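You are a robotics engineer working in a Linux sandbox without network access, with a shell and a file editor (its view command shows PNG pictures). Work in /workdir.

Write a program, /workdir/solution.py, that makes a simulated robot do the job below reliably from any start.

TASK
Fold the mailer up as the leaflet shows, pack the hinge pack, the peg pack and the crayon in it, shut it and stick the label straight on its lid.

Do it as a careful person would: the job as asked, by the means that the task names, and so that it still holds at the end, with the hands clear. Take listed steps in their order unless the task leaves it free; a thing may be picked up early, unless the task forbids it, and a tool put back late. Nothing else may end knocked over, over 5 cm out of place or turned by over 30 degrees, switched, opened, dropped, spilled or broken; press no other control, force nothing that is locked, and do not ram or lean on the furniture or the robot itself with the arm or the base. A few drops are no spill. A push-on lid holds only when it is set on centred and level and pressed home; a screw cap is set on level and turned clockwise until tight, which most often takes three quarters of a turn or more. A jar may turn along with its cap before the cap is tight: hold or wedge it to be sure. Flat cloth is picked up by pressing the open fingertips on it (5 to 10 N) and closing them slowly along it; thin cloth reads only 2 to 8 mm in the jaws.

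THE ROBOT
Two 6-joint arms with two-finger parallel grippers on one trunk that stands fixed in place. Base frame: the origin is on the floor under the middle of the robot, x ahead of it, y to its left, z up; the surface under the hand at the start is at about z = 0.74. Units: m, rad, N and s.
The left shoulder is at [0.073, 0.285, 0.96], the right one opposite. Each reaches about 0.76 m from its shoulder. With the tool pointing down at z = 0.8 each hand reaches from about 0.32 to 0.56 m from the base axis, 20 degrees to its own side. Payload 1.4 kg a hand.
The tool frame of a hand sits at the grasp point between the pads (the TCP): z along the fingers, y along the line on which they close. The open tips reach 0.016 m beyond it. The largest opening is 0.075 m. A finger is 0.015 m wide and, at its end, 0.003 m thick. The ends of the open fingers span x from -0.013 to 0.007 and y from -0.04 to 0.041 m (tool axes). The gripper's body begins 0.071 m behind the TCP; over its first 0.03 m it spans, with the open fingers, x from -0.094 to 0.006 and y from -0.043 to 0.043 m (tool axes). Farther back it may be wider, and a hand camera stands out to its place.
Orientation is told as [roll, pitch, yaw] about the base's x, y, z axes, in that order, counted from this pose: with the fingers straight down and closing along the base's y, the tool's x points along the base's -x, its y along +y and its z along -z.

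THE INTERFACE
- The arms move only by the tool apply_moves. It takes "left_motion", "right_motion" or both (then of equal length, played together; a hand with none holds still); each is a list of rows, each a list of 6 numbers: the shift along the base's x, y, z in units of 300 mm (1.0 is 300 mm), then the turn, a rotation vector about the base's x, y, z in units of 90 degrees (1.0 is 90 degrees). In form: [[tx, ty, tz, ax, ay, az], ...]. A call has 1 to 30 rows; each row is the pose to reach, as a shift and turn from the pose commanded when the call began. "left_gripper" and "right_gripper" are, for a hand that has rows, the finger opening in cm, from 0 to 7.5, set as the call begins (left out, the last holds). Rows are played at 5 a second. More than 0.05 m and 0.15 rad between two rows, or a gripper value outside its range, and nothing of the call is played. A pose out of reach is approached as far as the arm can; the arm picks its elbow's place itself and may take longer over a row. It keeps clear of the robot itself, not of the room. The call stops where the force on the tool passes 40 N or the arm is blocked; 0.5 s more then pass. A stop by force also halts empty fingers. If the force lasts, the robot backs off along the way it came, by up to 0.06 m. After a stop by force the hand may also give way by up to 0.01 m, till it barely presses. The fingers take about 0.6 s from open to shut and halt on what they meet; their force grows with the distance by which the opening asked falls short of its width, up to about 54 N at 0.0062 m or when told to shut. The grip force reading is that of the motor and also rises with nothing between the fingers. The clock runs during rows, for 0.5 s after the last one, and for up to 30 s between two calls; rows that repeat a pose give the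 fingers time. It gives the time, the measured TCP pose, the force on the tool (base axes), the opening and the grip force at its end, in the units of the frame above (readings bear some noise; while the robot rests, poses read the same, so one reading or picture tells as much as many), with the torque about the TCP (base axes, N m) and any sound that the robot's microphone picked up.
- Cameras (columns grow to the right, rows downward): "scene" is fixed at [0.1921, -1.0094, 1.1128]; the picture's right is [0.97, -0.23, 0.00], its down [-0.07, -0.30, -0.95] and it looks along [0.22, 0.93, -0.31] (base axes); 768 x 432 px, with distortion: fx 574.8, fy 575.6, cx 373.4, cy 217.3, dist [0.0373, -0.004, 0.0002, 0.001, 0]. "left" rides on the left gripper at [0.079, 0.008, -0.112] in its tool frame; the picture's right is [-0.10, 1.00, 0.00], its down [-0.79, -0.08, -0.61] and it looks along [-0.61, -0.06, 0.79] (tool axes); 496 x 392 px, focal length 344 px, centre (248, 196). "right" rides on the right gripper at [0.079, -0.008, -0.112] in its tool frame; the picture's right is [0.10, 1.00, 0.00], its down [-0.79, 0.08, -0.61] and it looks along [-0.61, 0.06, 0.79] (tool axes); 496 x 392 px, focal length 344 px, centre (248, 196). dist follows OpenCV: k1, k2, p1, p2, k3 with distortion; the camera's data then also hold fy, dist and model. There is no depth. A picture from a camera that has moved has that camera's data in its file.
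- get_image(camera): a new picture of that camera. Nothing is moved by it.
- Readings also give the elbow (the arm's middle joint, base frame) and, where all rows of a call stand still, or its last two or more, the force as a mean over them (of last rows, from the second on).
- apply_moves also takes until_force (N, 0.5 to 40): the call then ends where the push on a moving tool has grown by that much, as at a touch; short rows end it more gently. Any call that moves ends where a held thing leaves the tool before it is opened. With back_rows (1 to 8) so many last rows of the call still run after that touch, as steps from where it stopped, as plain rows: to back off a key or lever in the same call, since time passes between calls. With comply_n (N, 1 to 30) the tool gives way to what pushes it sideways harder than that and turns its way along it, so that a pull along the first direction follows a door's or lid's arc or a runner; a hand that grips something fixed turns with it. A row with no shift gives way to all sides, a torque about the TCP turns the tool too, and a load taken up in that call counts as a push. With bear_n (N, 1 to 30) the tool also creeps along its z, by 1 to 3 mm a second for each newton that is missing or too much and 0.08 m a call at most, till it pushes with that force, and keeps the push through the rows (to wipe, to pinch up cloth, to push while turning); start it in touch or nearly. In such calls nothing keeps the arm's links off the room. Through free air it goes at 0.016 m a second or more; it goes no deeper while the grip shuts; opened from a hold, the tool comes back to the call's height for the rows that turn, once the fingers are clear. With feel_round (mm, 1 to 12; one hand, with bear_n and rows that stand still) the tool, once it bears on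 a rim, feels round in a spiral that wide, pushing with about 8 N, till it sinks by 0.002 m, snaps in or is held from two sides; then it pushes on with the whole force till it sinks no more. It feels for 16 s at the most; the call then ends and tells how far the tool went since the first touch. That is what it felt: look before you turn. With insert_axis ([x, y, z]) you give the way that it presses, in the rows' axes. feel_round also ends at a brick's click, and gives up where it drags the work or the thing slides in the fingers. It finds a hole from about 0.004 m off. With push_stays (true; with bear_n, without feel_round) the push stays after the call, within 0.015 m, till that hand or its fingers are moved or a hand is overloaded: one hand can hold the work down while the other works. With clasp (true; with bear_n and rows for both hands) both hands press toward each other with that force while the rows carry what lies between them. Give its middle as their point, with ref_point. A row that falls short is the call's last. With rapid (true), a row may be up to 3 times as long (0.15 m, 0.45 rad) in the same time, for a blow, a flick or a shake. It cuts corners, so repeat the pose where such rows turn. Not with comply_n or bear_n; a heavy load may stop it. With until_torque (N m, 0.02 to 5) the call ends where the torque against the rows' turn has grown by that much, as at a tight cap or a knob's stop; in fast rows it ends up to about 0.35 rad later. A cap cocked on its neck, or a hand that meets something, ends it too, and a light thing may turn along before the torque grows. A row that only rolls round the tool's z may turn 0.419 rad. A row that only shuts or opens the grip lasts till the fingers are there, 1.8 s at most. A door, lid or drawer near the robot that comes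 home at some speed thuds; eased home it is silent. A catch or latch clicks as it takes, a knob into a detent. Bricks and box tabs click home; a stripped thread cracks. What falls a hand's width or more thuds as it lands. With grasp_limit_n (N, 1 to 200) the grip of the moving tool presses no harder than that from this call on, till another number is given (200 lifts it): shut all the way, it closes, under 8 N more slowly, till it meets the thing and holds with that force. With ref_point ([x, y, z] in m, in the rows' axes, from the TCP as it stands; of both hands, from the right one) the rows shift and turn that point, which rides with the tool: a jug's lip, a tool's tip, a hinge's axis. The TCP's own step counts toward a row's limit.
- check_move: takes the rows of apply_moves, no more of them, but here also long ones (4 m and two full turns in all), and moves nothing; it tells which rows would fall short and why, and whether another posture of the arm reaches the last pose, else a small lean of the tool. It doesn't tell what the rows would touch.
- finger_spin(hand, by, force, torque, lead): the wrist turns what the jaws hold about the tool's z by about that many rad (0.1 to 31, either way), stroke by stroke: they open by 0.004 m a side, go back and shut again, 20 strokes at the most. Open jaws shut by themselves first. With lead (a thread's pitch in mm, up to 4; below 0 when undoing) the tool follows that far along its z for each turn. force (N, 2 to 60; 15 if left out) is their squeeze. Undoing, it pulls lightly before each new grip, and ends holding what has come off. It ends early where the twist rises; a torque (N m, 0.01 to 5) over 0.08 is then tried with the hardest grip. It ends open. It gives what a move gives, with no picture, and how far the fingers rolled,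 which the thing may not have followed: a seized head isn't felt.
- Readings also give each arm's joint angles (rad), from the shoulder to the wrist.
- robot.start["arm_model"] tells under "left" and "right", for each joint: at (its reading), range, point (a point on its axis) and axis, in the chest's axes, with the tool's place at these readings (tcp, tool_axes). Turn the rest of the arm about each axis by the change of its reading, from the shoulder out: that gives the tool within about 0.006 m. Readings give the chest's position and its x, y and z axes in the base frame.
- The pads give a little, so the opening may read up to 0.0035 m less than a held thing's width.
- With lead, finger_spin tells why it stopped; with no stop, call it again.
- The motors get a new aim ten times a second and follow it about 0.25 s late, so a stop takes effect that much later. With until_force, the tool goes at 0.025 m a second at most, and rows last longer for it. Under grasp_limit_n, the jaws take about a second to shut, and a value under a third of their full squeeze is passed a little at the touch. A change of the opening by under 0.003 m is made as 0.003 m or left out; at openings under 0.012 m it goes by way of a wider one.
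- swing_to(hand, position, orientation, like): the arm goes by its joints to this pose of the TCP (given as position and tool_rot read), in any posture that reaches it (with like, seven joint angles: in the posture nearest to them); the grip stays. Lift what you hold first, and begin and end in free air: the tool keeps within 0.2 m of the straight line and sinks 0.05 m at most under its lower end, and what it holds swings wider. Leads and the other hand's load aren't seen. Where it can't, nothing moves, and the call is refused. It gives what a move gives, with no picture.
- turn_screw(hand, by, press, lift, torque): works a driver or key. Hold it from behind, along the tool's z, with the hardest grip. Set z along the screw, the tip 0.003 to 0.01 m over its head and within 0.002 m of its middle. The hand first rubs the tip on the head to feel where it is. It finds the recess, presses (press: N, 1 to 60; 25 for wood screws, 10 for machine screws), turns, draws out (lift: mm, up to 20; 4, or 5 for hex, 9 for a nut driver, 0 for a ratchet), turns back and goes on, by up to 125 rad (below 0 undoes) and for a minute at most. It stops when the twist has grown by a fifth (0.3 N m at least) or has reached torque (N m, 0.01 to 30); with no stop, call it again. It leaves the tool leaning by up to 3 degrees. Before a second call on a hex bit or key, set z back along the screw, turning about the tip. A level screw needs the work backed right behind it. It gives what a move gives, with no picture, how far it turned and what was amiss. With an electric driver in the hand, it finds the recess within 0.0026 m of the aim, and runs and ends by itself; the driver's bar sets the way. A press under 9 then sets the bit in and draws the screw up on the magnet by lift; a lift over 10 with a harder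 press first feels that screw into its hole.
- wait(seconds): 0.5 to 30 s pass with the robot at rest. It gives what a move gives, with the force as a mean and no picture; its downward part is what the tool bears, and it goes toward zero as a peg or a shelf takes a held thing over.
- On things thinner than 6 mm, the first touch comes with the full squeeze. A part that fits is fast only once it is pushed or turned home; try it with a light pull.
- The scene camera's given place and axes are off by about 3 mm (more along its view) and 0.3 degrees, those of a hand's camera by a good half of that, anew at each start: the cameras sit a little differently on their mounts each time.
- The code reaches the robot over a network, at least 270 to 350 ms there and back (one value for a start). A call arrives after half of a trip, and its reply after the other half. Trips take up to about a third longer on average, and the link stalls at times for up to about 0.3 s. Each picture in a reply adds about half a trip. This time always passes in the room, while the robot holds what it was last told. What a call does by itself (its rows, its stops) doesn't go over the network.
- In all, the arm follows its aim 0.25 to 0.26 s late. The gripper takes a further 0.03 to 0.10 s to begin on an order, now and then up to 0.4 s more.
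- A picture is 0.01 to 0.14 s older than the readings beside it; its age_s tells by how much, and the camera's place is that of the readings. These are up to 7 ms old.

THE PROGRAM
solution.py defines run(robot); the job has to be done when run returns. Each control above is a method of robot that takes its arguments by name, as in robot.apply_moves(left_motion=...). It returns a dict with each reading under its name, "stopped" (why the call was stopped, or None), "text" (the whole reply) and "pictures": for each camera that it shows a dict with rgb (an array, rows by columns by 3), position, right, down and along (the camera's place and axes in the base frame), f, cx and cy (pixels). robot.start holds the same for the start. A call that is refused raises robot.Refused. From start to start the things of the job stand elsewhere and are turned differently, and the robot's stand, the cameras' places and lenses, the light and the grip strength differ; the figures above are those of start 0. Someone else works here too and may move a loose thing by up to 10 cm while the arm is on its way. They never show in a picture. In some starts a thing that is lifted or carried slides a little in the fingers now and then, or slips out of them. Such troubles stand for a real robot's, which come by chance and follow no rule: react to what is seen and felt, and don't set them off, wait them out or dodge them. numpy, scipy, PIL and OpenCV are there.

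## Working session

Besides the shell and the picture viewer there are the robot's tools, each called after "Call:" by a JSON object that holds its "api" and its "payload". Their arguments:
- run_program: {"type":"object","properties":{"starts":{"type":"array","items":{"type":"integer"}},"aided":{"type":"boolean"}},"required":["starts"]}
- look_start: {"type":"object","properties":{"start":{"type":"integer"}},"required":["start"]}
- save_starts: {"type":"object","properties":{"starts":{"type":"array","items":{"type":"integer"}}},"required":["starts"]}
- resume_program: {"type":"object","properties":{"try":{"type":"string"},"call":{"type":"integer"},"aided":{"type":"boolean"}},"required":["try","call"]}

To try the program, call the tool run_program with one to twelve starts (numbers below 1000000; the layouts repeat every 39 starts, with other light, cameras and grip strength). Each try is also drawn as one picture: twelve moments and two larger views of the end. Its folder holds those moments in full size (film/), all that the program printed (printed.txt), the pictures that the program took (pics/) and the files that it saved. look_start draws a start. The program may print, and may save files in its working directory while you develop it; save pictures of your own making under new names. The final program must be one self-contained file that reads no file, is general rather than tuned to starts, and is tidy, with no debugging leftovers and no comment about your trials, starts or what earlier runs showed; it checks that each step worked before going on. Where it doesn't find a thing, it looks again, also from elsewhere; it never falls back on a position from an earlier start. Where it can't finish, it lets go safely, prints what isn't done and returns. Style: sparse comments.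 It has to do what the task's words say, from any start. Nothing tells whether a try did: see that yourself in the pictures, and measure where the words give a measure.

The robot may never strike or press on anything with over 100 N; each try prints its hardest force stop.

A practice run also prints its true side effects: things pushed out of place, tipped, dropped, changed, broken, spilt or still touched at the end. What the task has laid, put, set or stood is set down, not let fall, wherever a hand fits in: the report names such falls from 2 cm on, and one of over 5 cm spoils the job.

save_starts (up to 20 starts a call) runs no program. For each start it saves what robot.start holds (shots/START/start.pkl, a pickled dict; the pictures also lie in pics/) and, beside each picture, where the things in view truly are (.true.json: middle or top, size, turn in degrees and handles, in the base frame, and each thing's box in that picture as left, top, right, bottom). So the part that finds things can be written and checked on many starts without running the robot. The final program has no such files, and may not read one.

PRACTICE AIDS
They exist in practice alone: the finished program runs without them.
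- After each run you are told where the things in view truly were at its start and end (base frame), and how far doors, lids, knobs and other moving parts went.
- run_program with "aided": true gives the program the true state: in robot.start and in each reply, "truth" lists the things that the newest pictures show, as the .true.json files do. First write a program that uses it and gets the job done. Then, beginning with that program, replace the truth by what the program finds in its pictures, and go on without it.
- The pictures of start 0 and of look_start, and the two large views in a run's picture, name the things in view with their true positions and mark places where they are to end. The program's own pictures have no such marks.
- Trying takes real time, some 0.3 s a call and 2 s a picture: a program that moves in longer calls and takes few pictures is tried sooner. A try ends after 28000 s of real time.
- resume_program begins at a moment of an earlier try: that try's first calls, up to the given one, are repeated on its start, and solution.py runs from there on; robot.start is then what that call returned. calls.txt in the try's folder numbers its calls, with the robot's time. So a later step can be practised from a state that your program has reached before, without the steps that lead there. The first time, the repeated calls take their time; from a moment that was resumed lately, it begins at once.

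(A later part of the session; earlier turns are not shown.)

View /workdir/runs/072_start217/film.png

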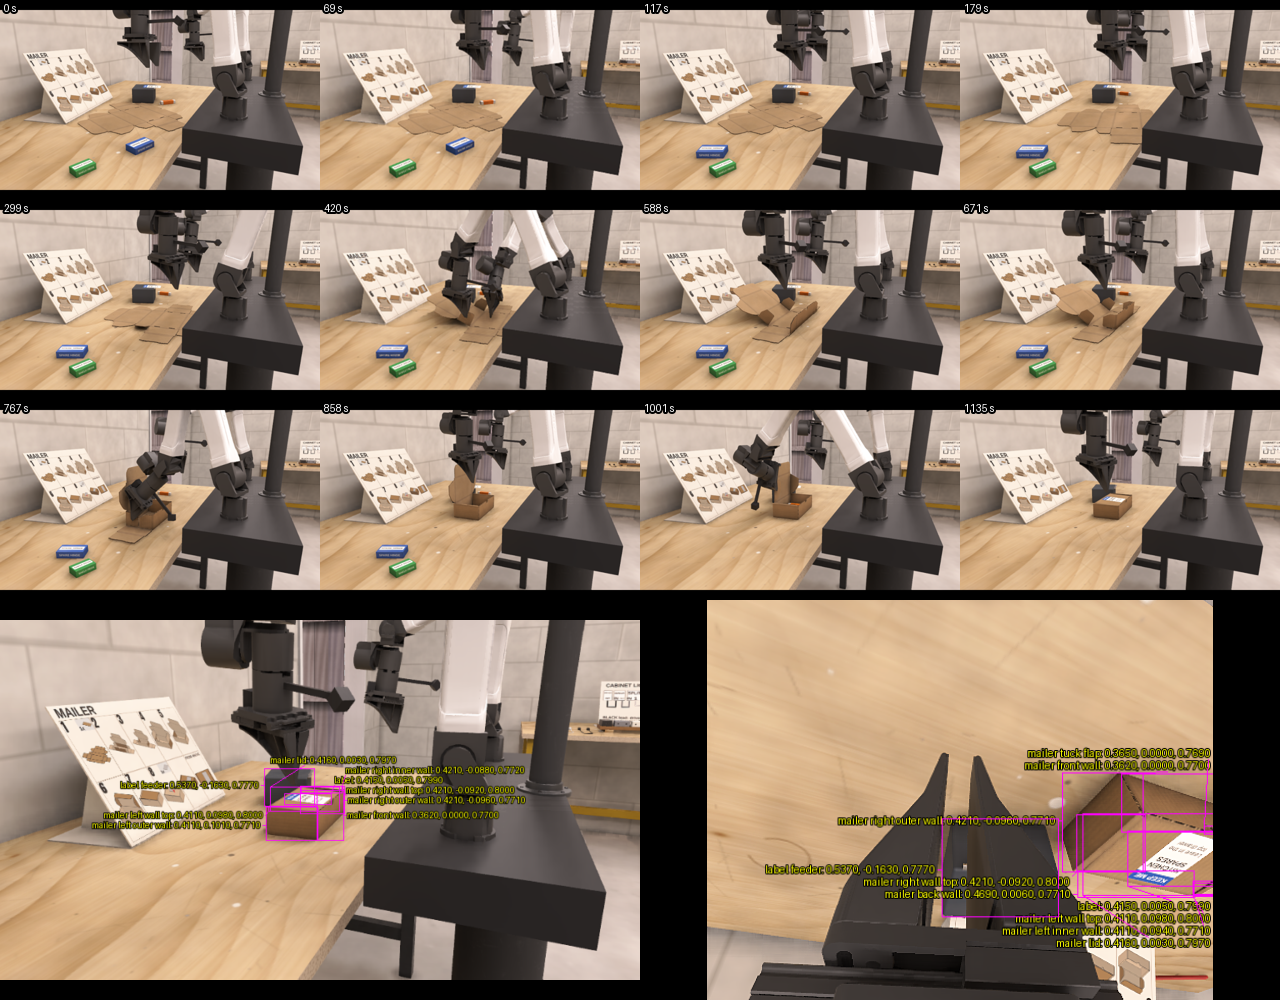

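```bash
cd /workdir && grep -n '#\|"""' solution.py | cut -c1-190 | head -220; python -m pyflakes solution.py 2>&1 | head; awk '{ if (length($0)>m) m=length($0) } END {print "longest line", m}' solution.py
```

```text
1:"""Folds a roll-end mailer, packs it, shuts it and labels it. Lengths are in mm, angles in degrees."""
26:    """A step could not be done."""
63:    """Tool axes for a hand that rises from its tips along `lean`, with its camera toward `camera`."""
70:    """(R, t) of a thing that lies on the table at (x, y, yaw)."""
75:    """A pose after a small shift and turn along its own axes."""
81:    """Kinematics, compliance, errors and latest readings of one arm."""
108:        """Where something on the hand really is, if it is read at `pose` with joint angles q."""
119:        """The command that really brings the hand to `pose`."""
128:        """Joint angles for a pose, and how far (rad) they stay inside their limits; below 0 if out of reach."""
142:        """Least room (degrees) left to the joints at these poses, with a little reach to spare."""
147:        """The command under which the soft arm rests at (p, R) while it pushes with `force` at `point`."""
155:        """Poses on the way from one pose to another, along which the wrist turns the way that it can."""
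165:    """Absolute moves on top of the robot's relative rows."""
187:        """Plays one list of poses per hand, in step with each other. Returns False if the move fell short."""
225:        """A move that falls short leaves the commanded pose unknown; this makes it the measured one."""
238:# The blank lies in the box frame: origin on the table under the middle of the base, x to the right, y toward the lid.
252:    """name -> (parent, point on the crease, axis about which it folds up, outline)"""
283:    """name -> (R, t): what carries each panel from the flat blank to its folded place."""
293:# A grid on the table, and the turns of the blank that are tried on it.
299:    """Outlines drawn in cells of the grid about their origin."""
312:    """What a layer of the grid holds under these points."""
317:    """(x, y, yaw) of an index into (yaw, x, y)."""
330:    """Blurs an image of several channels without letting in what lies outside the mask."""
335:    """A picture and the camera's place."""
354:        """Lightness, red and yellow, counted from those of the card."""
358:        """Marks as clear what is not dark grey, as the hands are."""
365:        """Where the picture shows wood or card."""
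385:        """How strongly the picture shows an edge along each tangent, and that tangent's length in pixels."""
399:    """The looks of the flat blank on a grid in its own frame, to find it in pictures."""
425:        """How well the view agrees with the blank at each (yaw, x, y) of the table's grid, for the yaws tried."""
437:        """Turns the view's camera, so that a blank which it sees at one spot comes to lie at the other."""
445:        """Moves the view's camera till it sees the blank at (R, t). Returns the fit (0 to 1) and the information
446:        matrix of the camera's shift and turn."""
487:    """Fits the arms' errors, the cameras' mounts and the blank's places to all sights of the flat blank."""
505:        """Where a camera really is, if it is read at this pose and these joint angles."""
511:        """Takes in views that were aligned with the blank at a rough spot, and returns the blank's true spot."""
546:    """Evenly spread points on a closed outline, and the step to each one's successor."""
562:    """The (x, y, yaw) at which a block's silhouette fits the blob best, and by how many mm it misses."""
582:    """Sightings of an item, as (miss, spot, size as it lies)."""
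601:    """The pixels of each white patch with a blue band, and those of the band."""
615:    """Sightings of the label lying level, as (miss, spot); the yaw points to the blue band."""
626:    """The label's (middle, axes) near a guess, its x toward the blue band; None if the view does not show it."""
654:    """The edges of the mailer's panels, to find its place and fold angles in pictures."""
666:                # On a crease, two panels meet and the later one is that which folds.
679:        """The edge points that an eye sees, and their steps, in the box frame."""
692:        """How well the views agree with the mailer at each of these spots, which lie near each other."""
701:            # Edges that fall on each other in the picture count once.
709:        """The best (x, y, yaw) within `sway` mm of `spot`."""
721:        """The best fold angle of one panel between two bounds."""
730:    """One hand's attitude at the box. x counts outward on that hand's own side."""
742:        """The pose with the fingertip at (x, y, z), pushing with `force` at `offset` from there."""
757:    """Points on a hand's fingers, body, wrist and camera, in its tool frame."""
764:    """How far points are from a block that stands on the table; below 0 inside it."""
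771:    """A hand's pose, raised till its tips are at least at this height."""
777:    """What all steps share: the arms, the cameras, the mailer's spot and fold angles, and the blocks around it."""
798:        """Makes a move, with a path under the name of each hand that takes part. The tag names it in a report."""
806:        """The least gap between a hand at these poses and the blocks."""
811:        """Up to 10 for poses that the arm reaches with room to spare, below 0 if it does not."""
815:        """The first choice whose poses are easy, else the easiest."""
828:        """Poses that take a hand to `pose` with its tips at least this high, if need be round the open lid."""
846:        """A pose over the table. y, the lean's y and the yaw count outward on that hand's side."""
859:    """Of (miss, spot, ...) sightings, the best one of the largest group that agrees on a place."""
872:        """Pictures of both hands' cameras from each of these poses aloft."""
881:        """Finds the flat blank, and calibrates the arms and cameras on it."""
915:        """Notes where the views show an item, if they do, and if need be only so near to its last spot."""
945:        """Finds the table's near edge, and what else than the known blocks stands on it."""
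966:# Items are held a little short of their middle, so that in the box they lie well clear of the tuck flap.
973:        """The pose for an item at `spot`; the hand leans along its yaw, and has its camera on that side."""
979:        """An item's width between pads that are turned by so much from its sides."""
987:        """The best way to take an item, as (side, spot, lean), or None. If need be, it is taken near an end or askew."""
1012:        """Takes one hand to a pose, above the things on the table and with the other hand aside."""
1017:        """Takes an item up. Returns (side, lean), or None if it cannot be taken with these leans."""
1059:        """Moves a hand with an item in it. False if the item is gone."""
1072:        """Carries the item to a spot, at this height, and sets it down. False if it is lost on the way."""
1092:        """A spot out of the way from which the item is easily packed."""
1127:# Room that the hands need round the mailer while they fold its back, and while they fold the rest.
1130:# Fingertips slide the card best on its small panels.
1142:        """The cheapest way, as a list of spots, to slide the mailer to where it can be folded."""
1178:        """The cells of the grid that the outlines cover at these spots."""
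1187:        """Puts aside the items that lie on the route or in the room for the hands. True if there were any."""
1196:        """The tracks of the two fingertips along as much of the route as they can follow."""
1213:        """Slides the card with a fingertip of each hand on it."""
1248:        """Slides the mailer, stroke by stroke, to where the next folds can be made."""
1276:        """The way to where a hand waits and watches the box."""
1281:        """Finds the mailer anew, by these hands' cameras (else both) and the fixed one, and takes the best of the
1282:        guesses at its fold angles."""
1299:        """Once its walls are rolled, the box is a block to keep clear of, and so is its open lid."""
1309:        """Starts a flat flap: one tip holds the card down behind the crease, the other pad presses on the flap's
1310:        edge, and the hand rolls over the first. A way is (side, point on the crease, direction of the flap, slant)."""
1365:        """One hand goes through (stance, place, force) steps while the other, which holds the box, pushes back."""
1379:        """Gets a pad under the edge of a flap that stands at `start`, and pushes the flap over to `angle`."""
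1419:        """Takes a standing ear between the pads and turns it in about its crease."""
1436:        """The left hand swings the back wall up by its ear, as far as it can. Once the wall is upright it
1437:        keeps hold of it, if asked to."""
1462:        """The holding hand's pose that tips the box up about its edge on that hand's side."""
1470:        """The stance for the inner finger at a side wall."""
1474:        """Gets the fingers under a flat side wall, stands it up and bends its flap over. False if the other hand,
1475:        which tips the box for that, loses its hold."""
1504:        """Comes down astride a side wall that has sprung back, and stands it up."""
1514:        """Closes the jaws round the standing side wall and its flap, and slides the flap's tabs to their slots."""
1530:        """Presses the rolled wall down, so that its tabs click into their slots."""
1570:        """Raises the back wall upright with the left hand staying on it, or so far that the lid cannot tip the mailer."""
1591:        """The side flaps only pass between the back ears and the lid's wings if the back wall is not quite upright."""
1613:            # Folded far, the wall presses its ears on the side walls, and they bend back.
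1636:        """The left hand holds the box by its back wall, the right by its rolled side wall."""
1648:        """Rolls a side wall over its ears, while the other hand holds the box."""
1708:        """The (spot, floor) for an item in the box: beside those that are in, else on top of them."""
1739:    """Places on the lid are told as (x, along it from its hinge, out from its inner face)."""
1746:        """(stance, place, force) for the finger that is on the lid's inner side."""
1768:        """Sweeps a wing forward with one finger, then squeezes it flat on the lid, and holds on."""
1804:        """The left hand leans the lid forward; the right folds the tuck flap and takes that corner between its tips."""
1847:        """Presses down a lid that stands ajar with its tuck flap behind the front wall."""
1876:    """A way to hold the label is (the pads' lean from upright, the hand's turn between them, the camera's side)."""
1880:        """The pose with the tips at `tip`, for a hand that comes from the side `out`."""
1888:        """Poses before the label's free end, at it, and pulled away from the feeder."""
1895:        """The pose in which the label, at this slope, has its far end in place on the lid."""
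1901:        """(ease, way to peel, way to lay) with the box at this spot."""
1914:        """Turns the shut box by pushing on the right end of its front wall."""
1931:        """The pixels that the fingers may cover."""
1944:        """Looks closely at the label on its feeder. False if it is not there."""
1960:        """Pinches the label's free end and pulls it off the feeder. Returns the way to lay it."""
1988:        """Has the left hand's camera look down on the lid. Returns the stance in which that hand then presses."""
2004:        """Brings the label over the lid and sees how it hangs in the fingers. Returns what lays it true."""
2030:        """Rolls the label down on the lid from its far end, and has the left hand hold it while the right lets go."""
2040:        """Presses the label on, from its far end to its near one."""
2071:    """Sets down what is carried, lets go of the mailer and takes both hands up and away."""
python3.13: No module named pyflakes
longest line 128
```

Call:
{"api": "run_program", "payload": {"starts": [225,227,228,229,231,232,233,235,237]}}

```text
start 225: the program ran to its end; ended at 1061 s after 400 calls; force stops 0; side effects: none; picture: runs/073_start225/film.png
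truly, at the start (base frame, m): mailer middle [0.426, -0.105, 0.741], turned -79.0 degrees; hinge pack middle [0.42, 0.186, 0.75], turned 12.0 degrees; mailer inside top [0.43, -0.104, 0.743], turned -79.0 degrees; peg pack middle [0.346, 0.354, 0.749], turned 131.0 degrees; crayon middle [0.363, -0.357, 0.749], turned -134.0 degrees; label middle [0.491, -0.446, 0.815], turned -70.0 degrees; mailer left front ear middle [0.323, -0.004, 0.741], turned to -0.0 degrees (shut 90.0, open 0.0); mailer right front ear middle [0.369, -0.237, 0.741], turned to -0.0 degrees (shut 90.0, open 0.0); mailer left inner wall middle [0.388, 0.083, 0.741], turned to 0.0 degrees (shut 90.0, open 0.0); mailer left wall top middle [0.395, 0.052, 0.741], turned to 0.0 degrees (shut 90.0, open 0.0); mailer left outer wall middle [0.401, 0.02, 0.741], turned to -0.0 degrees (shut 90.0, open 0.0); mailer front wall middle [0.345, -0.121, 0.741], turned to 0.0 degrees (shut 90.0, open 0.0); mailer right outer wall middle [0.451, -0.23, 0.741], turned to -0.0 degrees (shut 90.0, open 0.0); mailer right wall top middle [0.457, -0.261, 0.741], turned to 0.0 degrees (shut 90.0, open 0.0); mailer right inner wall middle [0.464, -0.293, 0.741], turned to 0.0 degrees (shut 90.0, open 0.0); mailer left back ear middle [0.483, 0.028, 0.741], turned to 0.0 degrees (shut 90.0, open 0.0)
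truly, at the end (base frame, m): label middle [0.415, -0.003, 0.799], turned -81.0 degrees; mailer right wall top middle [0.428, -0.098, 0.8], turned to 83.3 degrees (shut 90.0, open 0.0); label feeder middle [0.526, -0.433, 0.777], turned -70.0 degrees; mailer left wall top middle [0.398, 0.09, 0.799], turned to 92.5 degrees (shut 90.0, open 0.0); mailer right outer wall middle [0.428, -0.102, 0.771], turned to 89.6 degrees (shut 90.0, open 0.0); mailer right inner wall middle [0.427, -0.095, 0.772], turned to 95.9 degrees (shut 90.0, open 0.0); mailer right lid wing middle [0.426, -0.085, 0.776], turned to 102.8 degrees (shut 90.0, open 0.0); mailer left outer wall middle [0.398, 0.093, 0.771], turned to 89.5 degrees (shut 90.0, open 0.0); mailer left inner wall middle [0.399, 0.086, 0.771], turned to 86.8 degrees (shut 90.0, open 0.0); mailer left lid wing middle [0.401, 0.077, 0.777], turned to 103.2 degrees (shut 90.0, open 0.0); mailer front wall middle [0.359, -0.013, 0.77], turned to 89.4 degrees (shut 90.0, open 0.0); mailer tuck flap middle [0.362, -0.012, 0.769], turned to 88.0 degrees (shut 90.0, open 0.0); mailer lid middle [0.414, -0.004, 0.797], turned to 91.5 degrees (shut 90.0, open 0.0); mailer back wall middle [0.466, 0.004, 0.771], turned to 91.0 degrees (shut 90.0, open 0.0)
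truly, parts that move: mailer left front ear turns from 90 (shut) to 0 (open) degrees: -0 at the start, -17.8 to 151.3 on the way, 89.5 at the end; mailer right front ear turns from 90 (shut) to 0 (open) degrees: -0 at the start, -17.8 to 151.9 on the way, 89.5 at the end; mailer left inner wall turns from 90 (shut) to 0 (open) degrees: 0 at the start, -1.1 to 108.6 on the way, 86.8 at the end; mailer left wall top turns from 90 (shut) to 0 (open) degrees: 0 at the start, -1.1 to 96.7 on the way, 92.5 at the end; mailer left outer wall turns from 90 (shut) to 0 (open) degrees: -0 at the start, -0.4 to 90.4 on the way, 89.5 at the end; mailer front wall turns from 90 (shut) to 0 (open) degrees: 0 at the start, 0 to 142.7 on the way, 89.4 at the end; mailer right outer wall turns from 90 (shut) to 0 (open) degrees: -0 at the start, -1 to 90.4 on the way, 89.6 at the end; mailer right wall top turns from 90 (shut) to 0 (open) degrees: 0 at the start, -0.6 to 96.9 on the way, 83.3 at the end
The label lies 2 mm from the middle of the lid, turned by 0 degrees.
The mailer is folded, packed, shut and labelled.

start 227: the program ran to its end; ended at 1022 s after 394 calls; force stops 0; side effects: none; picture: runs/073_start227/film.png
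truly, at the start (base frame, m): mailer middle [0.382, -0.127, 0.741], turned -78.0 degrees; hinge pack middle [0.512, 0.252, 0.75], turned -70.0 degrees; mailer inside top [0.386, -0.126, 0.743], turned -78.0 degrees; peg pack middle [0.368, 0.249, 0.749], turned 171.0 degrees; crayon middle [0.311, -0.362, 0.749], turned 75.0 degrees; label middle [0.411, -0.436, 0.815], turned -66.0 degrees; mailer right front ear middle [0.327, -0.26, 0.741], turned to -0.0 degrees (shut 90.0, open 0.0); mailer front wall middle [0.301, -0.144, 0.741], turned to 0.0 degrees (shut 90.0, open 0.0); mailer left front ear middle [0.277, -0.028, 0.741], turned to -0.0 degrees (shut 90.0, open 0.0); mailer left inner wall middle [0.342, 0.06, 0.741], turned to 0.0 degrees (shut 90.0, open 0.0); mailer left wall top middle [0.349, 0.029, 0.741], turned to 0.0 degrees (shut 90.0, open 0.0); mailer right outer wall middle [0.409, -0.252, 0.741], turned to -0.0 degrees (shut 90.0, open 0.0); mailer left outer wall middle [0.355, -0.002, 0.741], turned to -0.0 degrees (shut 90.0, open 0.0); mailer right wall top middle [0.415, -0.283, 0.741], turned to 0.0 degrees (shut 90.0, open 0.0); mailer right inner wall middle [0.422, -0.314, 0.741], turned to 0.0 degrees (shut 90.0, open 0.0); mailer right back ear middle [0.487, -0.226, 0.741], turned to 0.0 degrees (shut 90.0, open 0.0)
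truly, at the end (base frame, m): label middle [0.423, -0.025, 0.799], turned -85.0 degrees; label feeder middle [0.445, -0.42, 0.777], turned -66.0 degrees; mailer right wall top middle [0.43, -0.119, 0.8], turned to 80.4 degrees (shut 90.0, open 0.0); mailer right outer wall middle [0.43, -0.122, 0.771], turned to 89.6 degrees (shut 90.0, open 0.0); mailer right inner wall middle [0.43, -0.115, 0.772], turned to 98.8 degrees (shut 90.0, open 0.0); mailer right lid wing middle [0.43, -0.106, 0.776], turned to 102.7 degrees (shut 90.0, open 0.0); mailer left wall top middle [0.416, 0.071, 0.799], turned to 91.7 degrees (shut 90.0, open 0.0); mailer left outer wall middle [0.416, 0.074, 0.771], turned to 89.5 degrees (shut 90.0, open 0.0); mailer left inner wall middle [0.417, 0.067, 0.771], turned to 87.6 degrees (shut 90.0, open 0.0); mailer left lid wing middle [0.418, 0.058, 0.777], turned to 103.2 degrees (shut 90.0, open 0.0); mailer front wall middle [0.369, -0.028, 0.77], turned to 89.4 degrees (shut 90.0, open 0.0); mailer tuck flap middle [0.372, -0.028, 0.769], turned to 88.0 degrees (shut 90.0, open 0.0); mailer lid middle [0.424, -0.024, 0.797], turned to 91.5 degrees (shut 90.0, open 0.0); mailer back wall middle [0.477, -0.02, 0.771], turned to 91.0 degrees (shut 90.0, open 0.0)
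truly, parts that move: mailer right front ear turns from 90 (shut) to 0 (open) degrees: -0 at the start, -19.6 to 151.8 on the way, 89.5 at the end; mailer front wall turns from 90 (shut) to 0 (open) degrees: 0 at the start, 0 to 143.3 on the way, 89.4 at the end; mailer left front ear turns from 90 (shut) to 0 (open) degrees: -0 at the start, -19.6 to 150.9 on the way, 89.5 at the end; mailer left inner wall turns from 90 (shut) to 0 (open) degrees: 0 at the start, -1.7 to 112.3 on the way, 87.6 at the end; mailer left wall top turns from 90 (shut) to 0 (open) degrees: 0 at the start, -1.7 to 98 on the way, 91.7 at the end; mailer right outer wall turns from 90 (shut) to 0 (open) degrees: -0 at the start, -0.8 to 90.4 on the way, 89.6 at the end; mailer left outer wall turns from 90 (shut) to 0 (open) degrees: -0 at the start, -0.5 to 90.4 on the way, 89.5 at the end; mailer right wall top turns from 90 (shut) to 0 (open) degrees: 0 at the start, -2 to 95.6 on the way, 80.4 at the end
The label lies 1 mm from the middle of the lid, turned by 1 degrees.
The mailer is folded, packed, shut and labelled.

start 228: the program ran to its end; ended at 1146 s after 457 calls; force stops 0; side effects: none; picture: runs/073_start228/film.png
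truly, at the start (base frame, m): mailer middle [0.28, -0.041, 0.741], turned -72.0 degrees; hinge pack middle [0.271, 0.301, 0.75], turned 39.0 degrees; mailer inside top [0.284, -0.04, 0.743], turned -72.0 degrees; peg pack middle [0.332, 0.168, 0.749], turned 165.0 degrees; crayon middle [0.233, -0.366, 0.749], turned -50.0 degrees; label middle [0.401, -0.271, 0.815], turned -112.0 degrees; label feeder middle [0.437, -0.285, 0.777], turned -112.0 degrees; mailer left back ear middle [0.322, 0.096, 0.741], turned to 0.0 degrees (shut 90.0, open 0.0); mailer right inner wall middle [0.339, -0.224, 0.741], turned to 0.0 degrees (shut 90.0, open 0.0); mailer right wall top middle [0.329, -0.194, 0.741], turned to 0.0 degrees (shut 90.0, open 0.0); mailer left outer wall middle [0.242, 0.08, 0.741], turned to -0.0 degrees (shut 90.0, open 0.0); mailer left lid wing middle [0.405, 0.112, 0.741], turned to 0.0 degrees (shut 90.0, open 0.0); mailer right outer wall middle [0.319, -0.163, 0.741], turned to -0.0 degrees (shut 90.0, open 0.0); mailer left wall top middle [0.232, 0.111, 0.741], turned to 0.0 degrees (shut 90.0, open 0.0); mailer back wall middle [0.36, -0.016, 0.741], turned to -0.0 degrees (shut 90.0, open 0.0); mailer left inner wall middle [0.222, 0.141, 0.741], turned to 0.0 degrees (shut 90.0, open 0.0)
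truly, at the end (base frame, m): label middle [0.382, -0.004, 0.799], turned -95.0 degrees; label feeder middle [0.437, -0.285, 0.777], turned -112.0 degrees; mailer right wall top middle [0.375, -0.101, 0.8], turned to 80.6 degrees (shut 90.0, open 0.0); mailer left wall top middle [0.389, 0.089, 0.8], turned to 87.5 degrees (shut 90.0, open 0.0); mailer right outer wall middle [0.374, -0.104, 0.771], turned to 89.6 degrees (shut 90.0, open 0.0); mailer left outer wall middle [0.389, 0.092, 0.771], turned to 89.5 degrees (shut 90.0, open 0.0); mailer right inner wall middle [0.375, -0.097, 0.772], turned to 98.6 degrees (shut 90.0, open 0.0); mailer left inner wall middle [0.389, 0.085, 0.771], turned to 91.8 degrees (shut 90.0, open 0.0); mailer left lid wing middle [0.389, 0.076, 0.777], turned to 103.2 degrees (shut 90.0, open 0.0); mailer front wall middle [0.328, -0.002, 0.77], turned to 89.4 degrees (shut 90.0, open 0.0); mailer tuck flap middle [0.331, -0.002, 0.769], turned to 88.1 degrees (shut 90.0, open 0.0); mailer lid middle [0.382, -0.006, 0.797], turned to 91.5 degrees (shut 90.0, open 0.0); mailer back wall middle [0.435, -0.01, 0.771], turned to 91.1 degrees (shut 90.0, open 0.0)
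truly, parts that move: mailer left back ear turns from 90 (shut) to 0 (open) degrees: 0 at the start, 0 to 159.2 on the way, 89.5 at the end; mailer right inner wall turns from 90 (shut) to 0 (open) degrees: 0 at the start, -1.5 to 109.2 on the way, 98.6 at the end; mailer right wall top turns from 90 (shut) to 0 (open) degrees: 0 at the start, -1.6 to 91.7 on the way, 80.6 at the end; mailer left outer wall turns from 90 (shut) to 0 (open) degrees: -0 at the start, -0.1 to 90.4 on the way, 89.5 at the end; mailer left lid wing turns from 90 (shut) to 0 (open) degrees: 0 at the start, 0 to 172 on the way, 103.2 at the end; mailer right outer wall turns from 90 (shut) to 0 (open) degrees: -0 at the start, -1.2 to 90.5 on the way, 89.6 at the end; mailer left wall top turns from 90 (shut) to 0 (open) degrees: 0 at the start, 0 to 98.1 on the way, 87.5 at the end; mailer back wall turns from 90 (shut) to 0 (open) degrees: -0 at the start, -0 to 91.3 on the way, 91.1 at the end
The label lies 3 mm from the middle of the lid, turned by 0 degrees.
The mailer is folded, packed, shut and labelled.

start 229: the program ran to its end; ended at 1035 s after 412 calls; force stops 0; side effects: none; picture: runs/073_start229/film.png
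truly, at the start (base frame, m): mailer middle [0.481, 0.019, 0.741], turned -180.0 degrees; hinge pack middle [0.442, 0.351, 0.75], turned -106.0 degrees; mailer inside top [0.481, 0.015, 0.743], turned -180.0 degrees; peg pack middle [0.55, 0.339, 0.749], turned -3.0 degrees; crayon middle [0.441, -0.304, 0.749], turned -35.0 degrees; label middle [0.557, -0.329, 0.815], turned -84.0 degrees; mailer right front ear middle [0.362, 0.1, 0.741], turned to -0.0 degrees (shut 90.0, open 0.0); mailer right lid wing middle [0.374, -0.147, 0.741], turned to 0.0 degrees (shut 90.0, open 0.0); mailer right back ear middle [0.363, -0.064, 0.741], turned to 0.0 degrees (shut 90.0, open 0.0); mailer right inner wall middle [0.289, 0.017, 0.741], turned to 0.0 degrees (shut 90.0, open 0.0); mailer right wall top middle [0.321, 0.018, 0.741], turned to 0.0 degrees (shut 90.0, open 0.0); mailer right outer wall middle [0.353, 0.018, 0.741], turned to -0.0 degrees (shut 90.0, open 0.0); mailer lid middle [0.482, -0.146, 0.741], turned to -0.0 degrees (shut 90.0, open 0.0); mailer front wall middle [0.48, 0.101, 0.741], turned to 0.0 degrees (shut 90.0, open 0.0); mailer back wall middle [0.481, -0.064, 0.741], turned to -0.0 degrees (shut 90.0, open 0.0); mailer tuck flap middle [0.482, -0.223, 0.741], turned to -0.0 degrees (shut 90.0, open 0.0)
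truly, at the end (base frame, m): label middle [0.432, 0.007, 0.799], turned -83.0 degrees; mailer left wall top middle [0.42, 0.102, 0.8], turned to 84.9 degrees (shut 90.0, open 0.0); mailer left outer wall middle [0.419, 0.105, 0.771], turned to 89.5 degrees (shut 90.0, open 0.0); mailer left inner wall middle [0.42, 0.098, 0.772], turned to 94.3 degrees (shut 90.0, open 0.0); mailer left lid wing middle [0.422, 0.089, 0.777], turned to 103.3 degrees (shut 90.0, open 0.0); mailer right wall top middle [0.442, -0.087, 0.8], turned to 84.6 degrees (shut 90.0, open 0.0); mailer right outer wall middle [0.442, -0.091, 0.771], turned to 89.5 degrees (shut 90.0, open 0.0); mailer right inner wall middle [0.441, -0.084, 0.772], turned to 94.7 degrees (shut 90.0, open 0.0); mailer right lid wing middle [0.441, -0.074, 0.776], turned to 102.9 degrees (shut 90.0, open 0.0); label feeder middle [0.595, -0.325, 0.777], turned -84.0 degrees; mailer lid middle [0.431, 0.007, 0.797], turned to 91.5 degrees (shut 90.0, open 0.0); mailer front wall middle [0.377, 0.001, 0.77], turned to 89.4 degrees (shut 90.0, open 0.0); mailer tuck flap middle [0.38, 0.001, 0.769], turned to 88.0 degrees (shut 90.0, open 0.0); mailer back wall middle [0.484, 0.013, 0.771], turned to 91.0 degrees (shut 90.0, open 0.0)
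truly, parts that move: mailer right front ear turns from 90 (shut) to 0 (open) degrees: -0 at the start, -20.2 to 151.1 on the way, 89.5 at the end; mailer right lid wing turns from 90 (shut) to 0 (open) degrees: 0 at the start, 0 to 172 on the way, 102.9 at the end; mailer right back ear turns from 90 (shut) to 0 (open) degrees: 0 at the start, 0 to 162.1 on the way, 89.5 at the end; mailer right inner wall turns from 90 (shut) to 0 (open) degrees: 0 at the start, -0.4 to 108.6 on the way, 94.7 at the end; mailer right wall top turns from 90 (shut) to 0 (open) degrees: 0 at the start, -0.5 to 95.9 on the way, 84.6 at the end; mailer right outer wall turns from 90 (shut) to 0 (open) degrees: -0 at the start, -0.6 to 90.4 on the way, 89.5 at the end; mailer lid turns from 90 (shut) to 0 (open) degrees: -0 at the start, -1.2 to 91.5 on the way, 91.5 at the end; mailer front wall turns from 90 (shut) to 0 (open) degrees: 0 at the start, -0.1 to 143.6 on the way, 89.4 at the end
The label lies 0 mm from the middle of the lid, turned by 0 degrees.
The mailer is folded, packed, shut and labelled.

start 231: the program ran to its end; ended at 979 s after 386 calls; force stops 1, the hardest at 40 N; side effects: none; picture: runs/073_start231/film.png
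truly, at the start (base frame, m): mailer middle [0.348, 0.011, 0.741], turned -83.0 degrees; hinge pack middle [0.46, 0.251, 0.75], turned -120.0 degrees; mailer inside top [0.352, 0.012, 0.743], turned -83.0 degrees; peg pack middle [0.359, 0.314, 0.749], turned 60.0 degrees; crayon middle [0.468, -0.382, 0.749], turned -22.0 degrees; label middle [0.588, -0.335, 0.815], turned -99.0 degrees; mailer right front ear middle [0.281, -0.116, 0.741], turned to -0.0 degrees (shut 90.0, open 0.0); mailer right outer wall middle [0.363, -0.115, 0.741], turned to -0.0 degrees (shut 90.0, open 0.0); mailer right wall top middle [0.367, -0.147, 0.741], turned to 0.0 degrees (shut 90.0, open 0.0); mailer right inner wall middle [0.371, -0.179, 0.741], turned to 0.0 degrees (shut 90.0, open 0.0); mailer front wall middle [0.266, 0.001, 0.741], turned to -0.0 degrees (shut 90.0, open 0.0); mailer right back ear middle [0.443, -0.096, 0.741], turned to 0.0 degrees (shut 90.0, open 0.0); mailer left front ear middle [0.252, 0.119, 0.741], turned to -0.0 degrees (shut 90.0, open 0.0); mailer left outer wall middle [0.332, 0.138, 0.741], turned to -0.0 degrees (shut 90.0, open 0.0); mailer left wall top middle [0.328, 0.17, 0.741], turned to 0.0 degrees (shut 90.0, open 0.0); mailer back wall middle [0.43, 0.021, 0.741], turned to -0.0 degrees (shut 90.0, open 0.0)
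truly, at the end (base frame, m): label middle [0.421, 0.002, 0.799], turned -81.0 degrees; mailer left wall top middle [0.403, 0.098, 0.8], turned to 87.2 degrees (shut 90.0, open 0.0); mailer left outer wall middle [0.402, 0.102, 0.771], turned to 89.5 degrees (shut 90.0, open 0.0); mailer left inner wall middle [0.403, 0.095, 0.771], turned to 92.1 degrees (shut 90.0, open 0.0); mailer right wall top middle [0.437, -0.089, 0.8], turned to 81.8 degrees (shut 90.0, open 0.0); mailer left lid wing middle [0.406, 0.086, 0.777], turned to 103.2 degrees (shut 90.0, open 0.0); mailer right outer wall middle [0.438, -0.092, 0.771], turned to 89.6 degrees (shut 90.0, open 0.0); mailer right inner wall middle [0.436, -0.085, 0.772], turned to 97.5 degrees (shut 90.0, open 0.0); mailer right lid wing middle [0.435, -0.076, 0.776], turned to 102.9 degrees (shut 90.0, open 0.0); mailer front wall middle [0.366, -0.005, 0.77], turned to 89.4 degrees (shut 90.0, open 0.0); label feeder middle [0.625, -0.341, 0.777], turned -99.0 degrees; mailer tuck flap middle [0.369, -0.005, 0.769], turned to 88.0 degrees (shut 90.0, open 0.0); mailer lid middle [0.42, 0.005, 0.797], turned to 91.5 degrees (shut 90.0, open 0.0); mailer back wall middle [0.472, 0.014, 0.771], turned to 91.0 degrees (shut 90.0, open 0.0)
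truly, parts that move: mailer right front ear turns from 90 (shut) to 0 (open) degrees: -0 at the start, -14.4 to 151.2 on the way, 89.5 at the end; mailer right outer wall turns from 90 (shut) to 0 (open) degrees: -0 at the start, -1 to 90.4 on the way, 89.6 at the end; mailer right wall top turns from 90 (shut) to 0 (open) degrees: 0 at the start, -1.1 to 91.6 on the way, 81.8 at the end; mailer right inner wall turns from 90 (shut) to 0 (open) degrees: 0 at the start, -1.1 to 102.3 on the way, 97.5 at the end; mailer front wall turns from 90 (shut) to 0 (open) degrees: -0 at the start, -0 to 141.7 on the way, 89.4 at the end; mailer right back ear turns from 90 (shut) to 0 (open) degrees: 0 at the start, 0 to 164.9 on the way, 89.5 at the end; mailer left front ear turns from 90 (shut) to 0 (open) degrees: -0 at the start, -14.4 to 151 on the way, 89.5 at the end; mailer left outer wall turns from 90 (shut) to 0 (open) degrees: -0 at the start, -0.4 to 90.4 on the way, 89.5 at the end
The label lies 3 mm from the middle of the lid, turned by 1 degrees.
The mailer is folded, packed, shut and labelled.

start 232: the program ran to its end; ended at 1209 s after 468 calls; force stops 0; side effects: none; picture: runs/073_start232/film.png
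truly, at the start (base frame, m): mailer middle [0.334, -0.018, 0.741], turned -73.0 degrees; hinge pack middle [0.433, 0.318, 0.75], turned 84.0 degrees; mailer inside top [0.338, -0.017, 0.743], turned -73.0 degrees; peg pack middle [0.225, 0.276, 0.749], turned 62.0 degrees; crayon middle [0.278, -0.282, 0.749], turned 30.0 degrees; label middle [0.468, -0.29, 0.815], turned -66.0 degrees; mailer left outer wall middle [0.298, 0.104, 0.741], turned to -0.0 degrees (shut 90.0, open 0.0); mailer left wall top middle [0.288, 0.135, 0.741], turned to 0.0 degrees (shut 90.0, open 0.0); mailer left back ear middle [0.378, 0.119, 0.741], turned to 0.0 degrees (shut 90.0, open 0.0); mailer left inner wall middle [0.279, 0.165, 0.741], turned to 0.0 degrees (shut 90.0, open 0.0); mailer left front ear middle [0.222, 0.072, 0.741], turned to -0.0 degrees (shut 90.0, open 0.0); mailer right front ear middle [0.289, -0.155, 0.741], turned to -0.0 degrees (shut 90.0, open 0.0); mailer right outer wall middle [0.37, -0.141, 0.741], turned to -0.0 degrees (shut 90.0, open 0.0); mailer right wall top middle [0.379, -0.172, 0.741], turned to 0.0 degrees (shut 90.0, open 0.0); mailer back wall middle [0.414, 0.005, 0.741], turned to -0.0 degrees (shut 90.0, open 0.0); mailer right inner wall middle [0.388, -0.202, 0.741], turned to 0.0 degrees (shut 90.0, open 0.0)
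truly, at the end (base frame, m): label middle [0.437, 0.014, 0.799], turned -81.0 degrees; label feeder middle [0.503, -0.274, 0.777], turned -66.0 degrees; mailer left wall top middle [0.421, 0.106, 0.8], turned to 84.7 degrees (shut 90.0, open 0.0); mailer left outer wall middle [0.42, 0.11, 0.771], turned to 89.5 degrees (shut 90.0, open 0.0); mailer right wall top middle [0.452, -0.081, 0.8], turned to 85.7 degrees (shut 90.0, open 0.0); mailer left inner wall middle [0.421, 0.103, 0.772], turned to 94.5 degrees (shut 90.0, open 0.0); mailer left lid wing middle [0.424, 0.094, 0.777], turned to 103.3 degrees (shut 90.0, open 0.0); mailer right outer wall middle [0.452, -0.085, 0.771], turned to 89.5 degrees (shut 90.0, open 0.0); mailer right inner wall middle [0.451, -0.078, 0.772], turned to 93.6 degrees (shut 90.0, open 0.0); mailer front wall middle [0.383, 0.004, 0.77], turned to 89.4 degrees (shut 90.0, open 0.0); mailer tuck flap middle [0.386, 0.004, 0.769], turned to 88.0 degrees (shut 90.0, open 0.0); mailer lid middle [0.437, 0.013, 0.797], turned to 91.5 degrees (shut 90.0, open 0.0); mailer back wall middle [0.489, 0.021, 0.771], turned to 91.0 degrees (shut 90.0, open 0.0)
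truly, parts that move: mailer left outer wall turns from 90 (shut) to 0 (open) degrees: -0 at the start, -0.1 to 90.4 on the way, 89.5 at the end; mailer left wall top turns from 90 (shut) to 0 (open) degrees: 0 at the start, -0.1 to 98.1 on the way, 84.7 at the end; mailer left back ear turns from 90 (shut) to 0 (open) degrees: 0 at the start, 0 to 162 on the way, 89.5 at the end; mailer left inner wall turns from 90 (shut) to 0 (open) degrees: 0 at the start, 0 to 100.1 on the way, 94.5 at the end; mailer left front ear turns from 90 (shut) to 0 (open) degrees: -0 at the start, -17.5 to 150.9 on the way, 89.5 at the end; mailer right front ear turns from 90 (shut) to 0 (open) degrees: -0 at the start, -17.5 to 151.2 on the way, 89.5 at the end; mailer right outer wall turns from 90 (shut) to 0 (open) degrees: -0 at the start, -0.8 to 90.4 on the way, 89.5 at the end; mailer right wall top turns from 90 (shut) to 0 (open) degrees: 0 at the start, -1.1 to 94.2 on the way, 85.7 at the end
The label lies 1 mm from the middle of the lid, turned by 1 degrees.
The mailer is folded, packed, shut and labelled.

start 233: the program ran to its end; ended at 989 s after 393 calls; force stops 0; side effects: none; picture: runs/073_start233/film.png
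truly, at the start (base frame, m): mailer middle [0.465, -0.038, 0.741], turned -94.0 degrees; hinge pack middle [0.44, 0.312, 0.75], turned -93.0 degrees; mailer inside top [0.469, -0.038, 0.743], turned -94.0 degrees; peg pack middle [0.329, 0.208, 0.749], turned -172.0 degrees; crayon middle [0.358, -0.351, 0.749], turned 168.0 degrees; label middle [0.56, -0.281, 0.815], turned -114.0 degrees; mailer right front ear middle [0.376, -0.151, 0.741], turned to -0.0 degrees (shut 90.0, open 0.0); mailer right inner wall middle [0.453, -0.229, 0.741], turned to 0.0 degrees (shut 90.0, open 0.0); mailer right wall top middle [0.455, -0.197, 0.741], turned to 0.0 degrees (shut 90.0, open 0.0); mailer right outer wall middle [0.457, -0.165, 0.741], turned to -0.0 degrees (shut 90.0, open 0.0); mailer right back ear middle [0.539, -0.161, 0.741], turned to 0.0 degrees (shut 90.0, open 0.0); mailer left front ear middle [0.391, 0.086, 0.741], turned to -0.0 degrees (shut 90.0, open 0.0); mailer front wall middle [0.382, -0.032, 0.741], turned to 0.0 degrees (shut 90.0, open 0.0); label feeder middle [0.595, -0.296, 0.777], turned -114.0 degrees; mailer left wall top middle [0.475, 0.122, 0.741], turned to 0.0 degrees (shut 90.0, open 0.0); mailer left inner wall middle [0.477, 0.154, 0.741], turned to 0.0 degrees (shut 90.0, open 0.0)
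truly, at the end (base frame, m): label middle [0.419, 0.001, 0.799], turned -82.0 degrees; mailer left wall top middle [0.408, 0.095, 0.8], turned to 82.2 degrees (shut 90.0, open 0.0); mailer right wall top middle [0.433, -0.094, 0.8], turned to 83.8 degrees (shut 90.0, open 0.0); mailer left outer wall middle [0.408, 0.098, 0.771], turned to 89.6 degrees (shut 90.0, open 0.0); mailer right outer wall middle [0.434, -0.097, 0.771], turned to 89.6 degrees (shut 90.0, open 0.0); mailer left inner wall middle [0.409, 0.091, 0.772], turned to 97.1 degrees (shut 90.0, open 0.0); mailer right inner wall middle [0.433, -0.09, 0.772], turned to 95.5 degrees (shut 90.0, open 0.0); mailer left lid wing middle [0.411, 0.082, 0.777], turned to 103.3 degrees (shut 90.0, open 0.0); label feeder middle [0.595, -0.296, 0.777], turned -114.0 degrees; mailer front wall middle [0.367, -0.007, 0.77], turned to 89.4 degrees (shut 90.0, open 0.0); mailer tuck flap middle [0.37, -0.006, 0.769], turned to 88.0 degrees (shut 90.0, open 0.0); mailer lid middle [0.421, 0.0, 0.797], turned to 91.5 degrees (shut 90.0, open 0.0); mailer back wall middle [0.474, 0.007, 0.771], turned to 91.0 degrees (shut 90.0, open 0.0)
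truly, parts that move: mailer right front ear turns from 90 (shut) to 0 (open) degrees: -0 at the start, -16.9 to 150.8 on the way, 89.5 at the end; mailer right inner wall turns from 90 (shut) to 0 (open) degrees: 0 at the start, -0.7 to 112.2 on the way, 95.5 at the end; mailer right wall top turns from 90 (shut) to 0 (open) degrees: 0 at the start, -0.8 to 95.7 on the way, 83.8 at the end; mailer right outer wall turns from 90 (shut) to 0 (open) degrees: -0 at the start, -1.1 to 90.4 on the way, 89.6 at the end; mailer right back ear turns from 90 (shut) to 0 (open) degrees: 0 at the start, 0 to 170.4 on the way, 89.5 at the end; mailer left front ear turns from 90 (shut) to 0 (open) degrees: -0 at the start, -16.9 to 150.9 on the way, 89.5 at the end; mailer front wall turns from 90 (shut) to 0 (open) degrees: 0 at the start, 0 to 142.4 on the way, 89.4 at the end; mailer left wall top turns from 90 (shut) to 0 (open) degrees: 0 at the start, -1.4 to 98.2 on the way, 82.2 at the end
The label lies 3 mm from the middle of the lid, turned by 0 degrees.
The mailer is folded, packed, shut and labelled.

start 235: the program ran to its end; ended at 1125 s after 443 calls; force stops 0; side effects: none; picture: runs/073_start235/film.png
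truly, at the start (base frame, m): mailer middle [0.302, -0.048, 0.741], turned -85.0 degrees; hinge pack middle [0.36, 0.246, 0.75], turned 29.0 degrees; mailer inside top [0.306, -0.047, 0.743], turned -85.0 degrees; peg pack middle [0.462, 0.235, 0.749], turned -110.0 degrees; crayon middle [0.302, -0.363, 0.749], turned 85.0 degrees; label middle [0.405, -0.357, 0.815], turned -74.0 degrees; mailer right inner wall middle [0.319, -0.239, 0.741], turned to 0.0 degrees (shut 90.0, open 0.0); mailer right wall top middle [0.316, -0.207, 0.741], turned to 0.0 degrees (shut 90.0, open 0.0); mailer right outer wall middle [0.314, -0.175, 0.741], turned to -0.0 degrees (shut 90.0, open 0.0); mailer right back ear middle [0.394, -0.158, 0.741], turned to 0.0 degrees (shut 90.0, open 0.0); mailer right front ear middle [0.231, -0.173, 0.741], turned to -0.0 degrees (shut 90.0, open 0.0); label feeder middle [0.442, -0.346, 0.777], turned -74.0 degrees; mailer left outer wall middle [0.29, 0.079, 0.741], turned to -0.0 degrees (shut 90.0, open 0.0); mailer left wall top middle [0.287, 0.111, 0.741], turned to 0.0 degrees (shut 90.0, open 0.0); mailer left front ear middle [0.21, 0.063, 0.741], turned to -0.0 degrees (shut 90.0, open 0.0); mailer left inner wall middle [0.285, 0.143, 0.741], turned to 0.0 degrees (shut 90.0, open 0.0)
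truly, at the end (base frame, m): label middle [0.435, 0.013, 0.799], turned -84.0 degrees; label feeder middle [0.442, -0.346, 0.777], turned -74.0 degrees; mailer left wall top middle [0.422, 0.11, 0.8], turned to 88.3 degrees (shut 90.0, open 0.0); mailer left outer wall middle [0.422, 0.113, 0.771], turned to 89.5 degrees (shut 90.0, open 0.0); mailer left inner wall middle [0.423, 0.106, 0.771], turned to 91.0 degrees (shut 90.0, open 0.0); mailer left lid wing middle [0.425, 0.097, 0.777], turned to 103.3 degrees (shut 90.0, open 0.0); mailer right wall top middle [0.442, -0.079, 0.8], turned to 81.5 degrees (shut 90.0, open 0.0); mailer right outer wall middle [0.443, -0.083, 0.771], turned to 89.6 degrees (shut 90.0, open 0.0); mailer right inner wall middle [0.442, -0.076, 0.772], turned to 97.8 degrees (shut 90.0, open 0.0); mailer front wall middle [0.378, 0.01, 0.77], turned to 89.4 degrees (shut 90.0, open 0.0); mailer tuck flap middle [0.381, 0.01, 0.769], turned to 88.0 degrees (shut 90.0, open 0.0); mailer lid middle [0.433, 0.015, 0.797], turned to 91.5 degrees (shut 90.0, open 0.0); mailer back wall middle [0.486, 0.021, 0.771], turned to 91.0 degrees (shut 90.0, open 0.0)
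truly, parts that move: mailer right inner wall turns from 90 (shut) to 0 (open) degrees: 0 at the start, -1.4 to 112.6 on the way, 97.8 at the end; mailer right wall top turns from 90 (shut) to 0 (open) degrees: 0 at the start, -1.4 to 97.2 on the way, 81.5 at the end; mailer right outer wall turns from 90 (shut) to 0 (open) degrees: -0 at the start, -1.2 to 90.4 on the way, 89.6 at the end; mailer right back ear turns from 90 (shut) to 0 (open) degrees: 0 at the start, 0 to 162.8 on the way, 89.5 at the end; mailer right front ear turns from 90 (shut) to 0 (open) degrees: -0 at the start, -24.8 to 151.4 on the way, 89.6 at the end; mailer left outer wall turns from 90 (shut) to 0 (open) degrees: -0 at the start, -0.5 to 90.4 on the way, 89.5 at the end; mailer left wall top turns from 90 (shut) to 0 (open) degrees: 0 at the start, -1 to 98 on the way, 88.3 at the end; mailer left front ear turns from 90 (shut) to 0 (open) degrees: -0 at the start, -24.8 to 151.3 on the way, 89.5 at the end
The label lies 3 mm from the middle of the lid, turned by 0 degrees.
The mailer is folded, packed, shut and labelled.

start 237: the program ran to its end; ended at 977 s after 388 calls; force stops 1, the hardest at 40 N; side effects: none; picture: runs/073_start237/film.png
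truly, at the start (base frame, m): mailer middle [0.41, -0.007, 0.741], turned -70.0 degrees; hinge pack middle [0.427, 0.22, 0.75], turned -173.0 degrees; mailer inside top [0.414, -0.006, 0.743], turned -70.0 degrees; peg pack middle [0.514, 0.297, 0.749], turned -160.0 degrees; crayon middle [0.425, -0.43, 0.749], turned -123.0 degrees; label middle [0.515, -0.369, 0.815], turned -96.0 degrees; mailer right front ear middle [0.374, -0.147, 0.741], turned to -0.0 degrees (shut 90.0, open 0.0); mailer front wall middle [0.332, -0.036, 0.741], turned to 0.0 degrees (shut 90.0, open 0.0); mailer right outer wall middle [0.454, -0.127, 0.741], turned to -0.0 degrees (shut 90.0, open 0.0); mailer right wall top middle [0.465, -0.157, 0.741], turned to 0.0 degrees (shut 90.0, open 0.0); mailer right inner wall middle [0.476, -0.187, 0.741], turned to 0.0 degrees (shut 90.0, open 0.0); mailer left front ear middle [0.292, 0.076, 0.741], turned to -0.0 degrees (shut 90.0, open 0.0); mailer right back ear middle [0.527, -0.091, 0.741], turned to 0.0 degrees (shut 90.0, open 0.0); mailer back wall middle [0.488, 0.021, 0.741], turned to -0.0 degrees (shut 90.0, open 0.0); mailer left outer wall middle [0.366, 0.112, 0.741], turned to -0.0 degrees (shut 90.0, open 0.0); mailer left inner wall middle [0.344, 0.173, 0.741], turned to 0.0 degrees (shut 90.0, open 0.0)
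truly, at the end (base frame, m): label middle [0.422, -0.004, 0.799], turned -81.0 degrees; mailer left wall top middle [0.409, 0.089, 0.8], turned to 89.7 degrees (shut 90.0, open 0.0); mailer right wall top middle [0.439, -0.099, 0.8], turned to 82.9 degrees (shut 90.0, open 0.0); label feeder middle [0.553, -0.373, 0.777], turned -96.0 degrees; mailer left outer wall middle [0.409, 0.092, 0.771], turned to 89.5 degrees (shut 90.0, open 0.0); mailer left inner wall middle [0.41, 0.085, 0.771], turned to 89.6 degrees (shut 90.0, open 0.0); mailer right outer wall middle [0.439, -0.102, 0.771], turned to 89.6 degrees (shut 90.0, open 0.0); mailer left lid wing middle [0.412, 0.076, 0.777], turned to 103.3 degrees (shut 90.0, open 0.0); mailer right inner wall middle [0.438, -0.095, 0.772], turned to 96.3 degrees (shut 90.0, open 0.0); mailer front wall middle [0.37, -0.013, 0.77], turned to 89.3 degrees (shut 90.0, open 0.0); mailer tuck flap middle [0.373, -0.013, 0.769], turned to 88.1 degrees (shut 90.0, open 0.0); mailer lid middle [0.425, -0.005, 0.797], turned to 91.4 degrees (shut 90.0, open 0.0); mailer back wall middle [0.477, 0.003, 0.771], turned to 91.1 degrees (shut 90.0, open 0.0)
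truly, parts that move: mailer right front ear turns from 90 (shut) to 0 (open) degrees: -0 at the start, -21.3 to 151.5 on the way, 89.5 at the end; mailer front wall turns from 90 (shut) to 0 (open) degrees: 0 at the start, 0 to 143.9 on the way, 89.3 at the end; mailer right outer wall turns from 90 (shut) to 0 (open) degrees: -0 at the start, -0.7 to 90.4 on the way, 89.6 at the end; mailer right wall top turns from 90 (shut) to 0 (open) degrees: 0 at the start, -0.6 to 97.1 on the way, 82.9 at the end; mailer right inner wall turns from 90 (shut) to 0 (open) degrees: 0 at the start, -0.6 to 112.3 on the way, 96.3 at the end; mailer left front ear turns from 90 (shut) to 0 (open) degrees: -0 at the start, -21.3 to 151.4 on the way, 89.5 at the end; mailer right back ear turns from 90 (shut) to 0 (open) degrees: 0 at the start, 0 to 168 on the way, 89.5 at the end; mailer back wall turns from 90 (shut) to 0 (open) degrees: -0 at the start, -0 to 91.3 on the way, 91.1 at the end
The label lies 3 mm from the middle of the lid, turned by 0 degrees.
The mailer is folded, packed, shut and labelled.
```

```bash
cd /workdir && cmp solution.py v/final.py && cmp solution.py runs/073_start237/solution.py && python /tmp/inbox.py 073 && cat /tmp/inbox.py && ls runs/073_start228/pics | wc -l && ls runs/073_start228/pics | head -20
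```

```text
import sys,glob,os,cv2,re,numpy as np
rows=[]
for run in sorted(sum([glob.glob(f'/workdir/runs/{a}*') for a in sys.argv[1:]],[])):
    P=sorted(os.path.basename(p)[:-4] for p in glob.glob(run+'/pics/*.png')); c=''.join(p[4] for p in P)
    i=[m.start() for m in re.finditer('(?=lrsrslrs)',c)][-1]+3
    ims=[cv2.resize(cv2.imread(f'{run}/pics/{p}.png'),(298,235),interpolation=cv2.INTER_AREA) for p in (P[i],P[-1])]
    im=np.vstack(ims); cv2.putText(im,run.split('start')[-1],(4,16),0,.6,(0,0,255),2); rows.append(im)
while len(rows)%5: rows.append(rows[0]*0)
cv2.imwrite('/workdir/v/inbox.png',np.vstack([np.hstack(rows[i:i+5]) for i in range(0,len(rows),5)]))
232
000_left.json
000_left.png
000_right.json
000_right.png
000_scene.json
000_scene.png
001_scene.json
001_scene.png
003_left.json
003_left.png
004_right.json
004_right.png
007_left.json
007_left.png
008_right.json
008_right.png
011_left.json
011_left.png
012_right.json
012_right.png
```

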